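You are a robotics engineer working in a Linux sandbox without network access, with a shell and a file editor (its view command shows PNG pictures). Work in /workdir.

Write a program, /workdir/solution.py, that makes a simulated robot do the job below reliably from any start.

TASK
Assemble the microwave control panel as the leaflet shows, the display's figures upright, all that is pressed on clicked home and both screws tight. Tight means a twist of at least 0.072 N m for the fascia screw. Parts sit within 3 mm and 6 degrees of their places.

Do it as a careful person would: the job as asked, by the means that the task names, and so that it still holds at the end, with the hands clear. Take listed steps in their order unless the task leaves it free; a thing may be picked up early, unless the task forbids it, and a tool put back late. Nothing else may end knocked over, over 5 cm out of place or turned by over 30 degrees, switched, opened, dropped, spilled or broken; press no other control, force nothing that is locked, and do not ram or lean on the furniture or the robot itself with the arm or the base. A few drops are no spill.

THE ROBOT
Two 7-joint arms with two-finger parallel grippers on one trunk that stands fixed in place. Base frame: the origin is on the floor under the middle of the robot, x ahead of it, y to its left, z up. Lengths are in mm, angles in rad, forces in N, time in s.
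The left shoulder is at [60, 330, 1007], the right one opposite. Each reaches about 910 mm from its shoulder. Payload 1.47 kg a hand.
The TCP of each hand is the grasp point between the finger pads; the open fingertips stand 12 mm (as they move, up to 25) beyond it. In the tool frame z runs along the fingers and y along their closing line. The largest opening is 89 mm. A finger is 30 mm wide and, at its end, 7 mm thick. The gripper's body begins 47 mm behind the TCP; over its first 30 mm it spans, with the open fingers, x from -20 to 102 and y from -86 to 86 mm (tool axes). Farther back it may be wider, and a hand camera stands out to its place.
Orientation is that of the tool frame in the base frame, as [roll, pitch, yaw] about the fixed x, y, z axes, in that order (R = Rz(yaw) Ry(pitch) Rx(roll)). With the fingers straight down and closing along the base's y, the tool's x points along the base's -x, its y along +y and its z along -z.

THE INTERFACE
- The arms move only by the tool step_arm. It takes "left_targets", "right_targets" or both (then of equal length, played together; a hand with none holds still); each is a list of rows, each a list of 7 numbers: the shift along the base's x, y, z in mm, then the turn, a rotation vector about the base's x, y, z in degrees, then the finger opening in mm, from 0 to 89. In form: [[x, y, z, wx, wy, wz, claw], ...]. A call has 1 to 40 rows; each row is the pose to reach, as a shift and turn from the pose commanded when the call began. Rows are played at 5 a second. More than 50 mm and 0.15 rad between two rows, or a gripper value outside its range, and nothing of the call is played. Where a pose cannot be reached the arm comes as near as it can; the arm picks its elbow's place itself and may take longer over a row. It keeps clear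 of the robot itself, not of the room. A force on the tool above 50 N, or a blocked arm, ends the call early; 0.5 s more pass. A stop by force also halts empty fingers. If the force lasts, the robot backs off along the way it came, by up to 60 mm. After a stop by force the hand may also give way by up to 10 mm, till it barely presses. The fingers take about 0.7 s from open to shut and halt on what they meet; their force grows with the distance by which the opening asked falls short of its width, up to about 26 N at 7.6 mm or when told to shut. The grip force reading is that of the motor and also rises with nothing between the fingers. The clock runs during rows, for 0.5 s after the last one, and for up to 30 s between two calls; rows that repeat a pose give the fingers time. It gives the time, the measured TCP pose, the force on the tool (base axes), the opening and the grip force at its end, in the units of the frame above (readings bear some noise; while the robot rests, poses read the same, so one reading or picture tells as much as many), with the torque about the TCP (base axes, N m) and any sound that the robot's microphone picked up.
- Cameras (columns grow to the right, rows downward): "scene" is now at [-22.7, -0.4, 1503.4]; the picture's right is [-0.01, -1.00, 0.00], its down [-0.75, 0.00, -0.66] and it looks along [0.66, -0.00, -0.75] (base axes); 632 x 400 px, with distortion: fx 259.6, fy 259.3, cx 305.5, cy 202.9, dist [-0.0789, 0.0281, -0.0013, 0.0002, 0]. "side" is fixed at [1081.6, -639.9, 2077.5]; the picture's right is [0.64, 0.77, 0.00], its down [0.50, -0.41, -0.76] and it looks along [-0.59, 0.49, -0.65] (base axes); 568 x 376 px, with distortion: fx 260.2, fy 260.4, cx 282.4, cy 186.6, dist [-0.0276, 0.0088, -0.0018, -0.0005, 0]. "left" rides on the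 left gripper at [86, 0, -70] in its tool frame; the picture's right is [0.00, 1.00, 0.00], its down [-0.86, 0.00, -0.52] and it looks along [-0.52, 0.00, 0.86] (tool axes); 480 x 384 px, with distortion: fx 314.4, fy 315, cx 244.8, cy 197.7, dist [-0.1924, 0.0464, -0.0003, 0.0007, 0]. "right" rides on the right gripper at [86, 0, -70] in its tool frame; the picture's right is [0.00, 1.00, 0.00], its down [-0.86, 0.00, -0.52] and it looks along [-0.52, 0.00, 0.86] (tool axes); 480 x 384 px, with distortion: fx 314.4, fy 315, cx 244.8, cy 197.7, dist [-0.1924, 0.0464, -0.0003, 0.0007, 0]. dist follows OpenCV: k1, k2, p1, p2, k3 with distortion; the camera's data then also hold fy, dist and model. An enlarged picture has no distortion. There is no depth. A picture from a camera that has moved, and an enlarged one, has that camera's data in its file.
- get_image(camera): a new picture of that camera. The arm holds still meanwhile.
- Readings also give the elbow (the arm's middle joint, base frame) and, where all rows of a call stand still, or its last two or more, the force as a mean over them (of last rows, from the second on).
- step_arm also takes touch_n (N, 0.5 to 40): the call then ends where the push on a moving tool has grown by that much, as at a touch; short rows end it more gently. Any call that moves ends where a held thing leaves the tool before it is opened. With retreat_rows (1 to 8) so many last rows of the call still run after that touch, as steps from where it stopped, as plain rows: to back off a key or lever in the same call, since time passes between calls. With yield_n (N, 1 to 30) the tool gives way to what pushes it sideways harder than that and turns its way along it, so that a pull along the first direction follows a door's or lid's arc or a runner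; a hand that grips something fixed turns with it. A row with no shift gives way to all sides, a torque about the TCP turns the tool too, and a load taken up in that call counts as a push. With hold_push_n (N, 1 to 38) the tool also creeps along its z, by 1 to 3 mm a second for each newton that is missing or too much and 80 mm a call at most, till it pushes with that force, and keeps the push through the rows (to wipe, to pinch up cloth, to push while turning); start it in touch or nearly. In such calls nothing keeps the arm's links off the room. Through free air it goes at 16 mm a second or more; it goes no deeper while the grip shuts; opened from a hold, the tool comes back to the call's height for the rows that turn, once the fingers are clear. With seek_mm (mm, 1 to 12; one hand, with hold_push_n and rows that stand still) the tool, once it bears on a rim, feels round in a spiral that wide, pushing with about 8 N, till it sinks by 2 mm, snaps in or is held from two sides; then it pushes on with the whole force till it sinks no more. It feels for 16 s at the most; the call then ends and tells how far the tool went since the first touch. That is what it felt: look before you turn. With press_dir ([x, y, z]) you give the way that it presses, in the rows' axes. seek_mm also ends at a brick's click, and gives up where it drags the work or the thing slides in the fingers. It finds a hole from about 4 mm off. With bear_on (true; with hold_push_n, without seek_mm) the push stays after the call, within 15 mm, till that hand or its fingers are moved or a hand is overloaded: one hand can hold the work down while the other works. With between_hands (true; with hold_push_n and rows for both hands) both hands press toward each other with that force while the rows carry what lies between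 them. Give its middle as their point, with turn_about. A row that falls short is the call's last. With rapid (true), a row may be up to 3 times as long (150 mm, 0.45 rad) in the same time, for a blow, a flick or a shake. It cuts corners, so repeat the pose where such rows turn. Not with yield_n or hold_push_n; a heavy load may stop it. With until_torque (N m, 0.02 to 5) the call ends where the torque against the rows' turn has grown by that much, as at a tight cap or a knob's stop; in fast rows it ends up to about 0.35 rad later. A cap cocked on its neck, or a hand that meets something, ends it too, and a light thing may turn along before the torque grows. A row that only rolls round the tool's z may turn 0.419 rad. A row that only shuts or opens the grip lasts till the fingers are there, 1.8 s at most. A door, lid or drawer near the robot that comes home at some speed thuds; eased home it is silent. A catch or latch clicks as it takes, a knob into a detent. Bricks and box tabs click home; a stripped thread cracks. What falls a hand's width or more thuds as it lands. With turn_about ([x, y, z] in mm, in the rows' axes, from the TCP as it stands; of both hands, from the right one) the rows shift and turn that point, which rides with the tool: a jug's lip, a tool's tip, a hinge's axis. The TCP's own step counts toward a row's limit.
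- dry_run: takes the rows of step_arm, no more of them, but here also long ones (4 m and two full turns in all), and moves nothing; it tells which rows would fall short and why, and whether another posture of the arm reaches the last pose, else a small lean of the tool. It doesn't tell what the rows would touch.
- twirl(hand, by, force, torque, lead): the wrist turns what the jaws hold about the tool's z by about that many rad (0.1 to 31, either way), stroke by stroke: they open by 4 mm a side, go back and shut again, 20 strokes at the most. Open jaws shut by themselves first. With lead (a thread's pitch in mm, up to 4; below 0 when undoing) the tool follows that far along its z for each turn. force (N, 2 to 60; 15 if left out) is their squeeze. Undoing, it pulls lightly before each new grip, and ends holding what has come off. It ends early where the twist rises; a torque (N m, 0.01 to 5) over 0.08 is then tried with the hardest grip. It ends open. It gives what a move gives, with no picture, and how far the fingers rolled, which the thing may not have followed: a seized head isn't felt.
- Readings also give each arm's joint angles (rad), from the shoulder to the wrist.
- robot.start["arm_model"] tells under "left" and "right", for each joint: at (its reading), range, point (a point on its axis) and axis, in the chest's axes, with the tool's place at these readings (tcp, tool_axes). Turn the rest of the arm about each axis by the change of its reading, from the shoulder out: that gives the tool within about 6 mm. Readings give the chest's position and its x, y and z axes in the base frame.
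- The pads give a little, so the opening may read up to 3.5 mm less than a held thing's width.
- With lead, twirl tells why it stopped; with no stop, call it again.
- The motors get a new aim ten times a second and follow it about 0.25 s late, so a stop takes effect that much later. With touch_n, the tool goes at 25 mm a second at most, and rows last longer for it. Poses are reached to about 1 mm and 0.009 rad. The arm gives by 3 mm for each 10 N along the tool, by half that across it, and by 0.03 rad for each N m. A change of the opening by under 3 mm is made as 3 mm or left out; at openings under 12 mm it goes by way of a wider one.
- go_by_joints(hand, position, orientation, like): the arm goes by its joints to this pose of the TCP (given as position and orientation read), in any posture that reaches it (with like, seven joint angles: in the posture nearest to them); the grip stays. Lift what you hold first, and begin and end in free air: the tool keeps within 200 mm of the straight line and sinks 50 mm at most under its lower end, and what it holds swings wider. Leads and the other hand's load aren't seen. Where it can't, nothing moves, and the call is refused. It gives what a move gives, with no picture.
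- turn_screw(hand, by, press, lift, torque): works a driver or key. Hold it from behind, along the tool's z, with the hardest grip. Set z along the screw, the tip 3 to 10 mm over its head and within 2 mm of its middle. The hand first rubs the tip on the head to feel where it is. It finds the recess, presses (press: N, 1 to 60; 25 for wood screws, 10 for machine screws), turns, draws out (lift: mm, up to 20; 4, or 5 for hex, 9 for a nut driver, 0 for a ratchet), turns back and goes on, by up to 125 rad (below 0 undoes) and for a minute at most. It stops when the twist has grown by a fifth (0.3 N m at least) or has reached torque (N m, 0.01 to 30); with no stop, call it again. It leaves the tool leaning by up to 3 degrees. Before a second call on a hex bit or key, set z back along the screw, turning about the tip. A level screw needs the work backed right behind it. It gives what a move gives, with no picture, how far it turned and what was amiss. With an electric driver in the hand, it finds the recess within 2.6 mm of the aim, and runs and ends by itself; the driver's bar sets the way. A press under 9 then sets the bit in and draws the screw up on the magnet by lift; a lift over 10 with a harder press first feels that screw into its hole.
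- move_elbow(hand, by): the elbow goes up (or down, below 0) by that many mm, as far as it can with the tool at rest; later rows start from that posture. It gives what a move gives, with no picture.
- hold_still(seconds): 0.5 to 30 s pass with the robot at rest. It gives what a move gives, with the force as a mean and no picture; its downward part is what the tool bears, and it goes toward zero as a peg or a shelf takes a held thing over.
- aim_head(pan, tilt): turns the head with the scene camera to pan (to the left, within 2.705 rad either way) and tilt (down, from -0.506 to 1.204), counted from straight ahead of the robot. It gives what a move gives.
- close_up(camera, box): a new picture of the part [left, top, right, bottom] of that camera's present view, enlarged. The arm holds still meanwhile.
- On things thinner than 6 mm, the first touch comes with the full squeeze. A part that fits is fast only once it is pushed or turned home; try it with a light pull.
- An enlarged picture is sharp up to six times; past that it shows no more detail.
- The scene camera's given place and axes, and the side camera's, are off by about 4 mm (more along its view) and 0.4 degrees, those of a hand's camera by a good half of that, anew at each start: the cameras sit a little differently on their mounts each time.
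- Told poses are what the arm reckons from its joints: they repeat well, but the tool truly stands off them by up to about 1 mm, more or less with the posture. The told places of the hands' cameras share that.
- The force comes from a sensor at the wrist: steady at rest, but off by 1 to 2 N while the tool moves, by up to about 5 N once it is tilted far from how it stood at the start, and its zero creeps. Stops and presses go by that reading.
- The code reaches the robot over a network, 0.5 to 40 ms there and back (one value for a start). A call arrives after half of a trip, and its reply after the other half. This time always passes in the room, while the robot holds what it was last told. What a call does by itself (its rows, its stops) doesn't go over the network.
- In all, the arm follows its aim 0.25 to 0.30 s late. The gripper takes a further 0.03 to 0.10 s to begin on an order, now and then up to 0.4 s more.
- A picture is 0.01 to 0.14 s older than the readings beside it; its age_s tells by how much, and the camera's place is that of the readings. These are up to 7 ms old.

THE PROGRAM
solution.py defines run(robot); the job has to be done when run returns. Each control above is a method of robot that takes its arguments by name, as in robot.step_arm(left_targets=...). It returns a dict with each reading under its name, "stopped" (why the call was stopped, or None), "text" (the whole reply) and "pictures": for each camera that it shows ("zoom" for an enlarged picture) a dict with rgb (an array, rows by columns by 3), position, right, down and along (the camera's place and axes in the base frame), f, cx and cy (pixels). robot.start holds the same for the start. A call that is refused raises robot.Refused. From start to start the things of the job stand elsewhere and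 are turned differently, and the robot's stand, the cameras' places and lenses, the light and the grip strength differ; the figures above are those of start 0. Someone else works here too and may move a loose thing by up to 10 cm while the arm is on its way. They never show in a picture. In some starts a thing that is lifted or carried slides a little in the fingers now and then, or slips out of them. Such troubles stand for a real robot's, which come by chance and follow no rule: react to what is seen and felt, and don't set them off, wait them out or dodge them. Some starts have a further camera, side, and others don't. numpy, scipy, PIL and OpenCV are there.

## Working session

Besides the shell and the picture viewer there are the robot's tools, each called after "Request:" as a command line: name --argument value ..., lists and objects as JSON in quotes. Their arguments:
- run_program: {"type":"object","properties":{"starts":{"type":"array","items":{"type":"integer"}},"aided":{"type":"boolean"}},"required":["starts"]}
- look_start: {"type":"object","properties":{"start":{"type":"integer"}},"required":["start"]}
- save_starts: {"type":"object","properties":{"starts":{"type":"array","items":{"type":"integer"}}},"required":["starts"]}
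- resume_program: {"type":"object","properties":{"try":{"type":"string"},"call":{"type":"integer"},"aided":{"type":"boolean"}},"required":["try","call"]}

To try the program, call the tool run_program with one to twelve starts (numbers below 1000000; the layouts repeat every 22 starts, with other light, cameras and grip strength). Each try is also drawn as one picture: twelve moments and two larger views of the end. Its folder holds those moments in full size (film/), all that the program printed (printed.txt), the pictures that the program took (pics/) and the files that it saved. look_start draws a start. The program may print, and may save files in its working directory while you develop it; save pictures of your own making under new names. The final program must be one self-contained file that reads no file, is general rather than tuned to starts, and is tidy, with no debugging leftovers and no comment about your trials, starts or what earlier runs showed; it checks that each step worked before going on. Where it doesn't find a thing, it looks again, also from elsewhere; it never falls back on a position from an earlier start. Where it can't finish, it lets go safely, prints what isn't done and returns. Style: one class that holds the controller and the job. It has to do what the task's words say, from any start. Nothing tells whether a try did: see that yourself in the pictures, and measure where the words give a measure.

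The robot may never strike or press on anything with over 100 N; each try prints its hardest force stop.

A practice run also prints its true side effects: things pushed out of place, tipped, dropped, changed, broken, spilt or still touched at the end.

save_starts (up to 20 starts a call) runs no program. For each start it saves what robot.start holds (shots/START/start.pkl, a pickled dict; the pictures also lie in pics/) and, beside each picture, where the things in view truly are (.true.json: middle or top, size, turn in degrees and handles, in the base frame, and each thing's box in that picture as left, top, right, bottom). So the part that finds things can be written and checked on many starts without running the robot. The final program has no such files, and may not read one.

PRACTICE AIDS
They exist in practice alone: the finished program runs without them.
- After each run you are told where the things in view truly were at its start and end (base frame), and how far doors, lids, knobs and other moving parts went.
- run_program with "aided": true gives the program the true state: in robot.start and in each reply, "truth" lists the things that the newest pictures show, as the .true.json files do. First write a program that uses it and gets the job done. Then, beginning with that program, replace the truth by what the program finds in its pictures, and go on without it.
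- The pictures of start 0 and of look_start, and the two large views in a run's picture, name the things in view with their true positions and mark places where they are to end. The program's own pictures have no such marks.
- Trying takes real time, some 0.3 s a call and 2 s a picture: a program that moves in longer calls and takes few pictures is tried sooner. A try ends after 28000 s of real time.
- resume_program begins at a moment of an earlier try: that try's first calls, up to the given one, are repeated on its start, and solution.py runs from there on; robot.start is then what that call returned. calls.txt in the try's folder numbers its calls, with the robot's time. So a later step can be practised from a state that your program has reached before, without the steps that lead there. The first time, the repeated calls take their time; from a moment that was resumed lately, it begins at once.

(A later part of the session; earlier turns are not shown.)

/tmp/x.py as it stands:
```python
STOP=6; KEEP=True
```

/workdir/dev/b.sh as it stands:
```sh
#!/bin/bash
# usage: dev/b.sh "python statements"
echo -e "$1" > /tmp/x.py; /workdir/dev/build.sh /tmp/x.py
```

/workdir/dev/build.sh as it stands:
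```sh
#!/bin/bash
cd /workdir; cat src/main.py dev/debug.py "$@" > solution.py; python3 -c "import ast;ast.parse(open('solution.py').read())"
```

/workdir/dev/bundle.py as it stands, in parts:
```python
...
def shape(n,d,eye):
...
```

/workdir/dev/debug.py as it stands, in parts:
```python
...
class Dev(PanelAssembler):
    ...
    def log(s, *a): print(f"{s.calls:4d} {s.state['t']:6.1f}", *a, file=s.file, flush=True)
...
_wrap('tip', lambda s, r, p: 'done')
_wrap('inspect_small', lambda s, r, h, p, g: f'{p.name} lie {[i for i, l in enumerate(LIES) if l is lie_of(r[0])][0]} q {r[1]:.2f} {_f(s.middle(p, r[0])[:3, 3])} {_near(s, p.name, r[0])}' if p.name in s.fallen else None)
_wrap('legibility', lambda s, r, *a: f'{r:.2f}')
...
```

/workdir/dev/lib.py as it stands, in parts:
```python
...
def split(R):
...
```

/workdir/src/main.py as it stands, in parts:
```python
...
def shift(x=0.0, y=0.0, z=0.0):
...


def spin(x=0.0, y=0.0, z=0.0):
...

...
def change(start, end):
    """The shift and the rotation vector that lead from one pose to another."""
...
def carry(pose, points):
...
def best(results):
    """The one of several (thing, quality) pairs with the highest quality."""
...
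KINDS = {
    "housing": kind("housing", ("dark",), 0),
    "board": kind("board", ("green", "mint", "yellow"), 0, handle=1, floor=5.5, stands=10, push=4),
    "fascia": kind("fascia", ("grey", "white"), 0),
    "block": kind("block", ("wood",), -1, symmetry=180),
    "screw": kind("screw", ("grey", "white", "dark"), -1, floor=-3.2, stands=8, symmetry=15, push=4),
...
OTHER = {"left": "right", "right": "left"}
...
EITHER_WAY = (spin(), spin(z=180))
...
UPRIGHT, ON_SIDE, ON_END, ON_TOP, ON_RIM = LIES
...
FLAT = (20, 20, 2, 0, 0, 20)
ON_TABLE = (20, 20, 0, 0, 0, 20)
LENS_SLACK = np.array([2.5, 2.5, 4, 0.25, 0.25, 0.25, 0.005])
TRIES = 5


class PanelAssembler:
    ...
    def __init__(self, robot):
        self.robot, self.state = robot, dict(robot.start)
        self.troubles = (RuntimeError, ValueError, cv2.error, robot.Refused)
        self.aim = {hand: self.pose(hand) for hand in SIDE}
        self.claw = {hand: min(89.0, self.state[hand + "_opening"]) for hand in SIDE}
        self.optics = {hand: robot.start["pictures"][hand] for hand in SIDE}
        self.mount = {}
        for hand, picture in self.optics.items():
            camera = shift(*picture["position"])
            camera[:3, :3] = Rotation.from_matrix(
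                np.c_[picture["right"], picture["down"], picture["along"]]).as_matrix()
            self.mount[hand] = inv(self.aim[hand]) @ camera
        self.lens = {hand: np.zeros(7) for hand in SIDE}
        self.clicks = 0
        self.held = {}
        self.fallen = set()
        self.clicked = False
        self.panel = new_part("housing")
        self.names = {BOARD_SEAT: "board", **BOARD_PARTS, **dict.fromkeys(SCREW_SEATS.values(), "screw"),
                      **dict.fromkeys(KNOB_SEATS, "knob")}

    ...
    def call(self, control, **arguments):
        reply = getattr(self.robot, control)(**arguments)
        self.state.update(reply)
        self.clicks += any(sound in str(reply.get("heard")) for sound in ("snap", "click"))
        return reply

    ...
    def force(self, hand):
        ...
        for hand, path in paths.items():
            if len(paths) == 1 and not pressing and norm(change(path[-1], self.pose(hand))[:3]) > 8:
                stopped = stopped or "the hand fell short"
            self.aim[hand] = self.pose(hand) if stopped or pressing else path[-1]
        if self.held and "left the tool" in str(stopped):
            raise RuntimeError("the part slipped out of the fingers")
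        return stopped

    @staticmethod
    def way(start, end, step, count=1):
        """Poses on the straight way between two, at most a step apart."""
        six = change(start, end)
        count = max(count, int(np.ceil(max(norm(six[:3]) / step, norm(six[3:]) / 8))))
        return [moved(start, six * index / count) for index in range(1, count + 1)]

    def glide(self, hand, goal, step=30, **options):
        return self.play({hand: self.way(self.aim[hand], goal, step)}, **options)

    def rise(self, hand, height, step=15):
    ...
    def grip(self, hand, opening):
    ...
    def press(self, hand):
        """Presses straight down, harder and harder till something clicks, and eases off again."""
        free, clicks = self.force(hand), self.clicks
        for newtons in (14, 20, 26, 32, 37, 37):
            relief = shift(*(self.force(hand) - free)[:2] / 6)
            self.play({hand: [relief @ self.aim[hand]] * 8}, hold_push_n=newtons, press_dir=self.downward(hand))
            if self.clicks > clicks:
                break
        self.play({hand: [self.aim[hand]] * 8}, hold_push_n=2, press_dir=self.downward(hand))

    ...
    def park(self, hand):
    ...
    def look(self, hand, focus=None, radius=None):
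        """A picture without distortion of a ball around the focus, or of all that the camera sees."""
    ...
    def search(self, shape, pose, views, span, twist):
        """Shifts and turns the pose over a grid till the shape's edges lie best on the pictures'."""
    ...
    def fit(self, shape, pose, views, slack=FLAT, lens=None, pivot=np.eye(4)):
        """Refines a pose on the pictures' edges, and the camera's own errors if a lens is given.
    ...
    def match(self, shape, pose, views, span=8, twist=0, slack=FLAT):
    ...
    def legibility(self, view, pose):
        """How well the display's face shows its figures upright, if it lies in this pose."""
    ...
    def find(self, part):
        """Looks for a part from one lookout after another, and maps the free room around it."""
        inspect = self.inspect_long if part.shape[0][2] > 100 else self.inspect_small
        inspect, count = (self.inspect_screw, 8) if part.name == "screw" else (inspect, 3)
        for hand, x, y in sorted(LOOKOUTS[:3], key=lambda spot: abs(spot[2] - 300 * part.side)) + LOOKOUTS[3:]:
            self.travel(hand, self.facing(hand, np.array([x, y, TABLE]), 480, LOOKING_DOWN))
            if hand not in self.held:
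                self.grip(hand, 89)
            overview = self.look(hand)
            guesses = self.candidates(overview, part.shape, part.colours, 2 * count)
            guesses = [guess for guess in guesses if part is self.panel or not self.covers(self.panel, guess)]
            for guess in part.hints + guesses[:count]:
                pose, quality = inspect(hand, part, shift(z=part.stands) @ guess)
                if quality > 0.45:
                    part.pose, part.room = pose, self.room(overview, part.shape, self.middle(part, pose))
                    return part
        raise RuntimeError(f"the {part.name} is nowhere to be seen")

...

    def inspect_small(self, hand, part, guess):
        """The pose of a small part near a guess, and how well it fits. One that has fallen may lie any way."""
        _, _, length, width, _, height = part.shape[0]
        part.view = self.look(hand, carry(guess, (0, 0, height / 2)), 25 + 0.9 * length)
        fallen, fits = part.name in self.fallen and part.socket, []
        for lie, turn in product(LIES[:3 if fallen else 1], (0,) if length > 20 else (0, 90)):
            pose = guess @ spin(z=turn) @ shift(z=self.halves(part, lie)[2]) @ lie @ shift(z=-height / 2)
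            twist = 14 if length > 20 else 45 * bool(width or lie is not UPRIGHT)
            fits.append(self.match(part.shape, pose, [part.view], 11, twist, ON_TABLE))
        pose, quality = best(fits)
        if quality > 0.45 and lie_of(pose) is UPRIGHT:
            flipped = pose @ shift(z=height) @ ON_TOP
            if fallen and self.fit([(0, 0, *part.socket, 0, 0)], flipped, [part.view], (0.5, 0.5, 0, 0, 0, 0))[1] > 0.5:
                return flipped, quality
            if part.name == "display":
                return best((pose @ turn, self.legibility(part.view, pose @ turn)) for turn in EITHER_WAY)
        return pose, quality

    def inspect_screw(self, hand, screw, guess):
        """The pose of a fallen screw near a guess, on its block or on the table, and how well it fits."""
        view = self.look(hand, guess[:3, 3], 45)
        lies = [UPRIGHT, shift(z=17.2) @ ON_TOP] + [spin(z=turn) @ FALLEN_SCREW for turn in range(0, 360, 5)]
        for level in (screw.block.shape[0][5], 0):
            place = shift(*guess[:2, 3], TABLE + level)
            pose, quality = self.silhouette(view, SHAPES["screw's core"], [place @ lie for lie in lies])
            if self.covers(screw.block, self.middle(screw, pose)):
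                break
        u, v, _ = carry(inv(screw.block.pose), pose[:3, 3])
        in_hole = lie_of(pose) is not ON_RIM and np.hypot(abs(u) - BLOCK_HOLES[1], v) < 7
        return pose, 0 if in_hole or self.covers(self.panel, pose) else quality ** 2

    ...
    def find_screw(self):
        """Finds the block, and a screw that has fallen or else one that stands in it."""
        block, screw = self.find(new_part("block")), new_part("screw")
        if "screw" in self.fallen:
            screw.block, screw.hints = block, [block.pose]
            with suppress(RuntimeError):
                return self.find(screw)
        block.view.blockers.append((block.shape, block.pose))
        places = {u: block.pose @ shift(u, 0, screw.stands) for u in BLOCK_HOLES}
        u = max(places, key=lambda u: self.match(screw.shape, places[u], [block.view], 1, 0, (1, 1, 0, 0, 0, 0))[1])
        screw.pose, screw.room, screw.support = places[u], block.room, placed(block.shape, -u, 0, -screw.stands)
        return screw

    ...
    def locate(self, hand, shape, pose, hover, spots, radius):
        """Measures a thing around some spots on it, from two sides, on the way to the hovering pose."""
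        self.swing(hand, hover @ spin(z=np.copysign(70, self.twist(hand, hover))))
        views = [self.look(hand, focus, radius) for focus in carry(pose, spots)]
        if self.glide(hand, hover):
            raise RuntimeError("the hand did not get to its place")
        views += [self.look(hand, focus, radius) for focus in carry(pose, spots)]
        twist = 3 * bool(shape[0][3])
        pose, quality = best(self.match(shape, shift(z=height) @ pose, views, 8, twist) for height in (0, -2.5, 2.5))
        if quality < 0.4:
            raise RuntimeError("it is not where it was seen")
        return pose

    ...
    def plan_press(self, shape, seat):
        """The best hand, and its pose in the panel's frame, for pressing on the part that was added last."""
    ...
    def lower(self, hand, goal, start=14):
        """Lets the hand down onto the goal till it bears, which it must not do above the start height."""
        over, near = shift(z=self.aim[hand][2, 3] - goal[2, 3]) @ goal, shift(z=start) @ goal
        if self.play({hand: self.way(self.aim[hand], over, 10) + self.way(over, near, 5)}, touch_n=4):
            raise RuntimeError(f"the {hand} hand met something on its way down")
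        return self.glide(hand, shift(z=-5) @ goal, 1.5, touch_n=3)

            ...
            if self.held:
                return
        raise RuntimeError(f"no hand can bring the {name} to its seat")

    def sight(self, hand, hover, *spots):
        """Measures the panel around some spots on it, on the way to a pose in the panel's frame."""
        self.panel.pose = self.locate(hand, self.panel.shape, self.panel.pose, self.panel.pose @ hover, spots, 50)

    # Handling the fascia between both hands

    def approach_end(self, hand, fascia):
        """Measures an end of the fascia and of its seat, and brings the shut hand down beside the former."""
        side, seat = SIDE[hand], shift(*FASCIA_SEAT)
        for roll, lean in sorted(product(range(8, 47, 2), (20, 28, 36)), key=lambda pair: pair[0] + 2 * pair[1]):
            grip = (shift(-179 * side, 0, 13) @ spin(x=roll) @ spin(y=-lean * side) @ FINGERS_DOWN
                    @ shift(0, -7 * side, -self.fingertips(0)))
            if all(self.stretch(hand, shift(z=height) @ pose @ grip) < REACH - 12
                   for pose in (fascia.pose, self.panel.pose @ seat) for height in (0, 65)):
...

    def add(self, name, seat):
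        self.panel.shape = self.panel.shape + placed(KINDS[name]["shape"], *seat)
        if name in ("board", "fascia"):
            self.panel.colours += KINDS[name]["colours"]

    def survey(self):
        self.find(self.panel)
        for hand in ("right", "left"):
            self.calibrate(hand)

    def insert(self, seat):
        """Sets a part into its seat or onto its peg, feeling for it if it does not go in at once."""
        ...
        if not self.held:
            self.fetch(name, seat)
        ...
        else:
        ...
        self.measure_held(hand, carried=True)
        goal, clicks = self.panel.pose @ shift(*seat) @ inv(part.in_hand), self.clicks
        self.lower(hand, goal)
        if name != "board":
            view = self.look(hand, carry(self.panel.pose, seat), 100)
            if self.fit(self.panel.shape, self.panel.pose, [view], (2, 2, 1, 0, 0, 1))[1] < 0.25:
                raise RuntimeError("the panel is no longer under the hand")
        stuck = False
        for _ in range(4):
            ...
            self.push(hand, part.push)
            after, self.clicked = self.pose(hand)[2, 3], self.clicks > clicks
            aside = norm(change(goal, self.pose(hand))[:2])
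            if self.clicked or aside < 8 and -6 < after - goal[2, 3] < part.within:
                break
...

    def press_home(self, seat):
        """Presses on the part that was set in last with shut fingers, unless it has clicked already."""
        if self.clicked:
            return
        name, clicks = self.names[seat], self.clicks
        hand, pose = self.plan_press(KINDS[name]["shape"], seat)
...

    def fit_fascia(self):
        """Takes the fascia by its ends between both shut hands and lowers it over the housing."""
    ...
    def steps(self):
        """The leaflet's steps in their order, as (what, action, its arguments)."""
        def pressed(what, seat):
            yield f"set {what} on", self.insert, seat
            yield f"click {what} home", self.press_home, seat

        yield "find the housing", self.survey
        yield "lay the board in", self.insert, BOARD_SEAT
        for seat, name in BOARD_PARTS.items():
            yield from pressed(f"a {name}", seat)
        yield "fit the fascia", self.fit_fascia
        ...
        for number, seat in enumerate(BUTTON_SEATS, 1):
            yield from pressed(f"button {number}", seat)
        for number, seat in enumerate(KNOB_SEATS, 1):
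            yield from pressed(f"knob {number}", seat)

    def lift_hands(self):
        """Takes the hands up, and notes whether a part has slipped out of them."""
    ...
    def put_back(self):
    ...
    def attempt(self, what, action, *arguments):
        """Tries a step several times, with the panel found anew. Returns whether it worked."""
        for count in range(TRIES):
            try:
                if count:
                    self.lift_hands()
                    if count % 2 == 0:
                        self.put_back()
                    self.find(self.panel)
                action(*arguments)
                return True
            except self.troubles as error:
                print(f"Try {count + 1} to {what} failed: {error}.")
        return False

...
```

View /tmp/m.png

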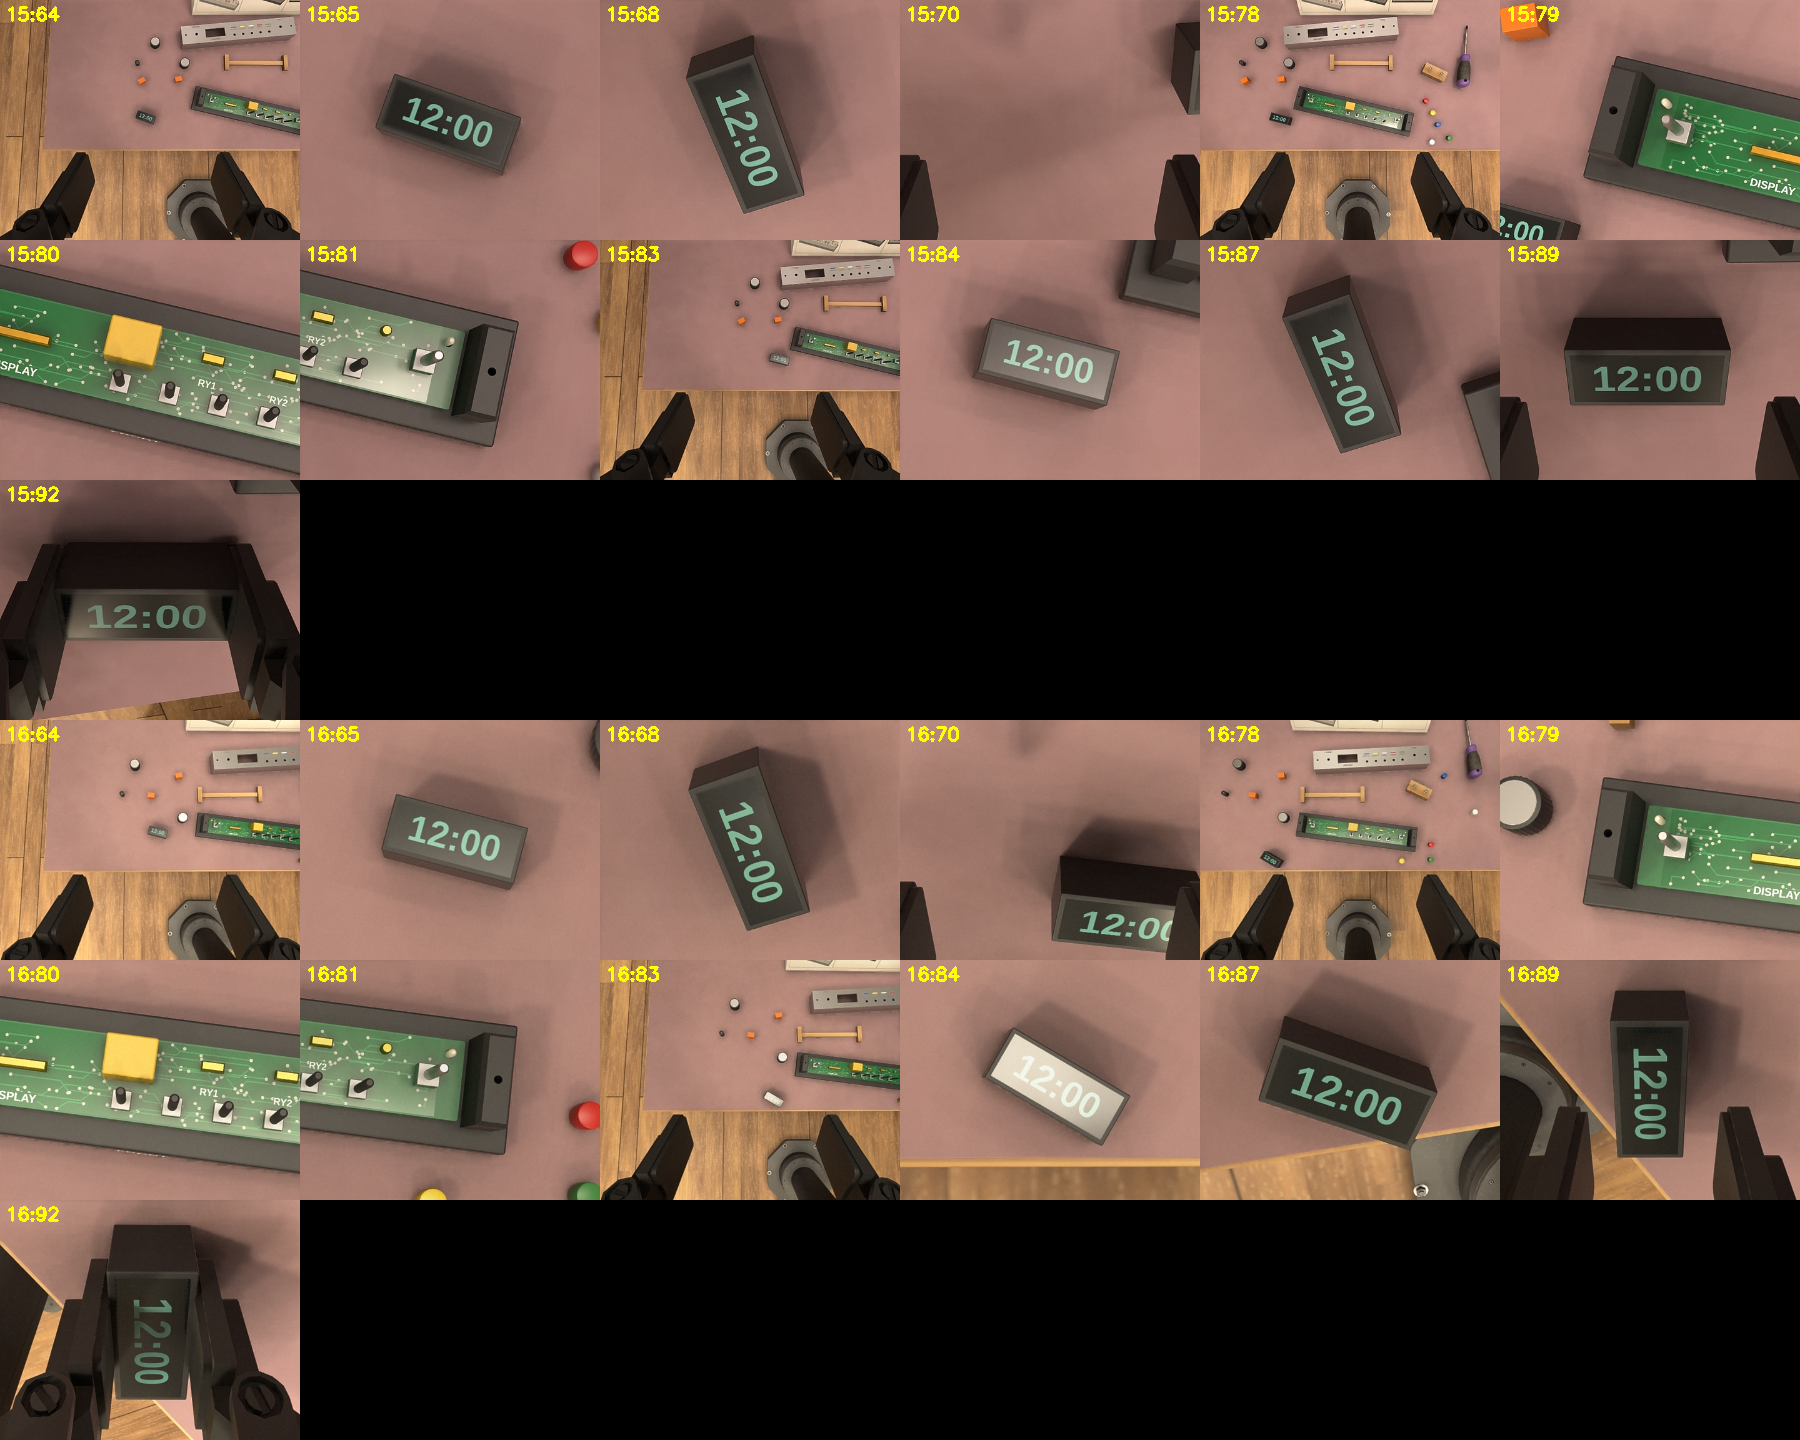

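```bash
cd /workdir; python3 - <<'E'
import glob,re
for f in sorted(glob.glob('runs/0[56]*/log.txt')):
    L=open(f).read().split('\n')
    for i,l in enumerate(L):
        m=re.search(r'inspect_small (.*) lie ([123]) q ([\d.]+)',l)
        if m and float(m.group(3))>0.6:
            qs=[]
            for k in L[i-1::-1]:
                mm=re.search(r'inspect_small q=([\d.]+)',k)
                if not mm: break
                qs.insert(0,float(mm.group(1)))
            print(f.split('/')[1],m.groups(),qs)
E
```

```text
060_start66 ('red button', '1', '0.94') [0.47, 0.94, 0.94]
060_start66 ('red button', '1', '0.94') [0.42, 0.94, 0.94]
060_start66 ('buzzer', '2', '0.67') [0.52, 0.63, 0.67]
060_start66 ('buzzer', '3', '0.71') [0.71, 0.44, 0.55, 0.79]
060_start66 ('buzzer', '1', '0.74') [0.47, 0.74, 0.74]
061_start67 ('relay', '1', '0.96') [0.58, 0.59, 0.96, 0.64, 0.48, 0.46]
061_start67 ('relay', '1', '0.96') [0.62, 0.47, 0.96, 0.66, 0.64, 0.61]
061_start67 ('knob', '1', '0.62') [0.43, 0.5, 0.62, 0.46, 0.61, 0.37]
061_start67 ('knob', '1', '0.62') [0.51, 0.49, 0.62, 0.54, 0.52, 0.45]
061_start67 ('display', '1', '0.77') [0.63, 0.77, 0.56]
061_start67 ('display', '1', '0.82') [0.63, 0.82, 0.48]
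061_start67 ('display', '1', '0.70') [0.63, 0.7, 0.47]
061_start67 ('display', '1', '0.70') [0.63, 0.7, 0.43]
061_start67 ('buzzer', '2', '0.95') [0.6, 0.52, 0.73, 0.95, 0.75, 0.95]
061_start67 ('buzzer', '2', '0.79') [0.49, 0.46, 0.68, 0.76, 0.79, 0.78]
061_start67 ('buzzer', '2', '0.75') [0.45, 0.42, 0.58, 0.73, 0.58, 0.75]
061_start67 ('green button', '2', '0.80') [0.32, 0.32, 0.8, 0.43, 0.8, 0.43]
061_start73 ('relay', '1', '0.97') [0.53, 0.65, 0.97, 0.59, 0.63, 0.45]
061_start73 ('relay', '1', '0.96') [0.52, 0.63, 0.96, 0.61, 0.54, 0.34]
061_start73 ('display', '1', '0.98') [0.95, 0.98, 0.34]
061_start73 ('display', '1', '0.86') [0.63, 0.86, 0.37]
061_start73 ('display', '1', '0.87') [0.63, 0.87, 0.35]
061_start73 ('display', '1', '0.98') [0.98, 0.98, 0.34]
061_start73 ('buzzer', '2', '0.75') [0.56, 0.58, 0.74, 0.59, 0.75, 0.64]
061_start73 ('buzzer', '3', '0.73') [0.73, 0.69, 0.45, 0.39, 0.5, 0.5, 0.56]
061_start73 ('buzzer', '2', '0.82') [0.57, 0.44, 0.8, 0.56, 0.82, 0.51]
061_start73 ('green button', '2', '0.87') [0.51, 0.51, 0.87, 0.39, 0.87, 0.39]
061_start73 ('green button', '3', '0.82') [0.82, 0.82, 0.33, 0.45, 0.33, 0.45, 0.56]
```

```bash
cd /workdir; python3 - <<'E'
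s=open('src/main.py').read()
def rep(a,b,n=1):
    global s
    assert s.count(a)==n,(a,s.count(a)); s=s.replace(a,b)
rep('''        self.clicks = 0
        self.held = {}
        self.fallen = set()
        self.clicked = False
''','''        self.held = {}
        self.filled = set()
        self.fallen = set()
        self.failures = 0
        self.clicked = False
''')
rep('self.clicks += any(','self.clicked |= any(')
rep('''        free, clicks = self.force(hand), self.clicks
''','''        free = self.force(hand)
''')
rep('''            if self.clicks > clicks:
                break
''','''            if self.clicked:
                break
''')
a=s.index('    def inspect_small('); b=s.index('    def inspect_screw(')
s=s[:a]+'''    def inspect_small(self, hand, part, guess):
        """The pose of a small part near a guess, and how well it fits. One that has fallen may lie any way."""
        _, _, length, width, _, height = part.shape[0]
        part.view = self.look(hand, carry(guess, (0, 0, height / 2)), 25 + 0.9 * length)

        def lying(lie):
            rest = shift(z=self.halves(part, lie)[2]) @ lie @ shift(z=-height / 2)
            twist = 14 if length > 20 else 45 * bool(width or lie is not UPRIGHT)
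            return best(self.match(part.shape, guess @ spin(z=turn) @ rest, [part.view], 11, twist, ON_TABLE)
                        for turn in ((0,) if length > 20 else (0, 90)))

        pose, quality = standing = lying(UPRIGHT)
        if part.name == "display" and quality > FOUND:
            standing = best((pose @ turn, self.legibility(part.view, pose @ turn)) for turn in EITHER_WAY)
            if standing[1] > FOUND:
                return standing
        if not part.socket or not self.may_have_fallen(part.name):
            return standing
        flipped = pose @ shift(z=height) @ ON_TOP
        if self.fit([(0, 0, *part.socket, 0, 0)], flipped, [part.view], (0.5, 0.5, 0, 0, 0, 0))[1] > 0.5:
            standing = flipped, quality
        return best([standing, lying(ON_SIDE), lying(ON_END)])

'''+s[b:]
rep('''                if quality > 0.45:
                    part.pose, part.room''','''                if quality > FOUND:
                    part.pose, part.room''')
rep('TRIES = 5\n','FOUND = 0.45\nTRIES = 6\n')
rep('''    @staticmethod
    def halves(''','''    def may_have_fallen(self, name):
        return name in self.fallen or self.failures > 1

    @staticmethod
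    def halves(''')
rep('if "screw" in self.fallen:','if self.may_have_fallen("screw"):')
rep('''        if quality < 0.4:
            raise RuntimeError("it is not where it was seen")
''','''        if quality < 0.4 or self.fit(shape, pose, views[len(spots):], NUDGE)[1] < 0.25:
            raise RuntimeError("it is not where it was seen")
''')
rep('''ON_TABLE = (20, 20, 0, 0, 0, 20)
''','''ON_TABLE = (20, 20, 0, 0, 0, 20)
NUDGE = (2, 2, 1, 0, 0, 1)
''')
rep('''    # Handling the fascia between both hands
''','''    def confirm(self, hand, seat):
        """Makes sure that the panel has not been moved since it was measured."""
        view = self.look(hand, carry(self.panel.pose, seat), 100)
        if self.fit(self.panel.shape, self.panel.pose, [view], NUDGE)[1] < 0.25:
            raise RuntimeError("the panel is no longer under the hand")

    # Handling the fascia between both hands
''')
rep('''    def add(self, name, seat):
''','''    def add(self, name, seat):
        self.filled.add(seat)
''')
rep('''    def survey(self):
''','''    def remove(self, name, seat):
        """Notes that the part that was added last has fallen off again."""
        self.filled.remove(seat)
        self.panel.shape = self.panel.shape[:-len(KINDS[name]["shape"])]
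        self.fallen.add(name)

    def survey(self):
''')
rep('''        goal, clicks = self.panel.pose @ shift(*seat) @ inv(part.in_hand), self.clicks
''','''        goal, self.clicked = self.panel.pose @ shift(*seat) @ inv(part.in_hand), False
''')
rep('''            view = self.look(hand, carry(self.panel.pose, seat), 100)
            if self.fit(self.panel.shape, self.panel.pose, [view], (2, 2, 1, 0, 0, 1))[1] < 0.25:
                raise RuntimeError("the panel is no longer under the hand")
        stuck''','''            self.confirm(hand, seat)
        stuck''')
rep('''            after, self.clicked = self.pose(hand)[2, 3], self.clicks > clicks
            aside = norm(change(goal, self.pose(hand))[:2])
''','''            after, aside = self.pose(hand)[2, 3], norm(change(goal, self.pose(hand))[:2])
''')
a=s.index('    def press_home('); b=s.index('    def fit_fascia(')
s=s[:a]+'''    def click_on(self, seat):
        """Sets a part on and, unless it clicks at once, presses it home with shut fingers."""
        if seat not in self.filled:
            self.insert(seat)
        if self.clicked:
            return
        name = self.names[seat]
        hand, pose = self.plan_press(KINDS[name]["shape"], seat)
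        self.park(OTHER[hand])
        self.grip(hand, 0)
        self.sight(hand, shift(z=35) @ pose, seat)
        self.lower(hand, self.panel.pose @ pose, 7)
        if change(self.panel.pose @ pose, self.pose(hand))[2] < -3.7:
            self.confirm(hand, seat)
            self.remove(name, seat)
            raise RuntimeError(f"the {name} is not on its seat")
        self.press(hand)
        self.rise(hand, 20)
        if not self.clicked:
            raise RuntimeError(f"the {name} did not click")

'''+s[b:]
rep('''        def pressed(what, seat):
            yield f"set {what} on", self.insert, seat
            yield f"click {what} home", self.press_home, seat

''','')
rep('yield from pressed(f"a {name}", seat)','yield f"click a {name} on", self.click_on, seat')
rep('yield from pressed(f"button {number}", seat)','yield f"click button {number} on", self.click_on, seat')
rep('yield from pressed(f"knob {number}", seat)','yield f"click knob {number} on", self.click_on, seat')
rep('''        for count in range(TRIES):
            try:
                if count:
                    self.lift_hands()
                    if count % 2 == 0:
                        self.put_back()
                    self.find(self.panel)
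                action(*arguments)
                return True
            except self.troubles as error:
                print(f"Try {count + 1} to {what} failed: {error}.")
''','''        self.failures = 0
        while self.failures < TRIES:
            try:
                if self.failures:
                    self.lift_hands()
                    if self.failures % 2 == 0:
                        self.put_back()
                    self.find(self.panel)
                action(*arguments)
                return True
            except self.troubles as error:
                self.failures += 1
                print(f"Try {self.failures} to {what} failed: {error}.")
''')
rep('''        return self.glide(hand, shift(z=-5) @ goal, 1.5, touch_n=3)''','''        self.glide(hand, shift(z=-5) @ goal, 1.5, touch_n=3)''')
open('src/main.py','w').write(s)
E
grep -n "clicks\|self.lower(" src/main.py; awk 'length>120' src/main.py; python3 -m pyflakes src/main.py 2>&1 | head
sed -i "s/if p.name in s.fallen else None/if s.may_have_fallen(p.name) else None/" dev/debug.py
cat > /tmp/e3.py <<'E'
STOP=6
_ins=Dev.insert
def _lose(s,seat):
    _ins(s,seat)
    if s.names[seat]=='buzzer' and not getattr(s,'lost',0) and not s.clicked:
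        s.lost=1; s.log('KNOCK')
Dev.insert=_lose
E
dev/b.sh ""
```

```text
262:        """Presses straight down, harder and harder till something clicks, and eases off again."""
830:            self.lower(hand, goal, 6)
873:        self.lower(hand, goal)
1055:        self.lower(hand, goal)
1074:        """Sets a part on and, unless it clicks at once, presses it home with shut fingers."""
1084:        self.lower(hand, self.panel.pose @ pose, 7)
1132:        self.lower(hand, self.panel.pose @ face, 6)
python3.13: No module named pyflakes
```

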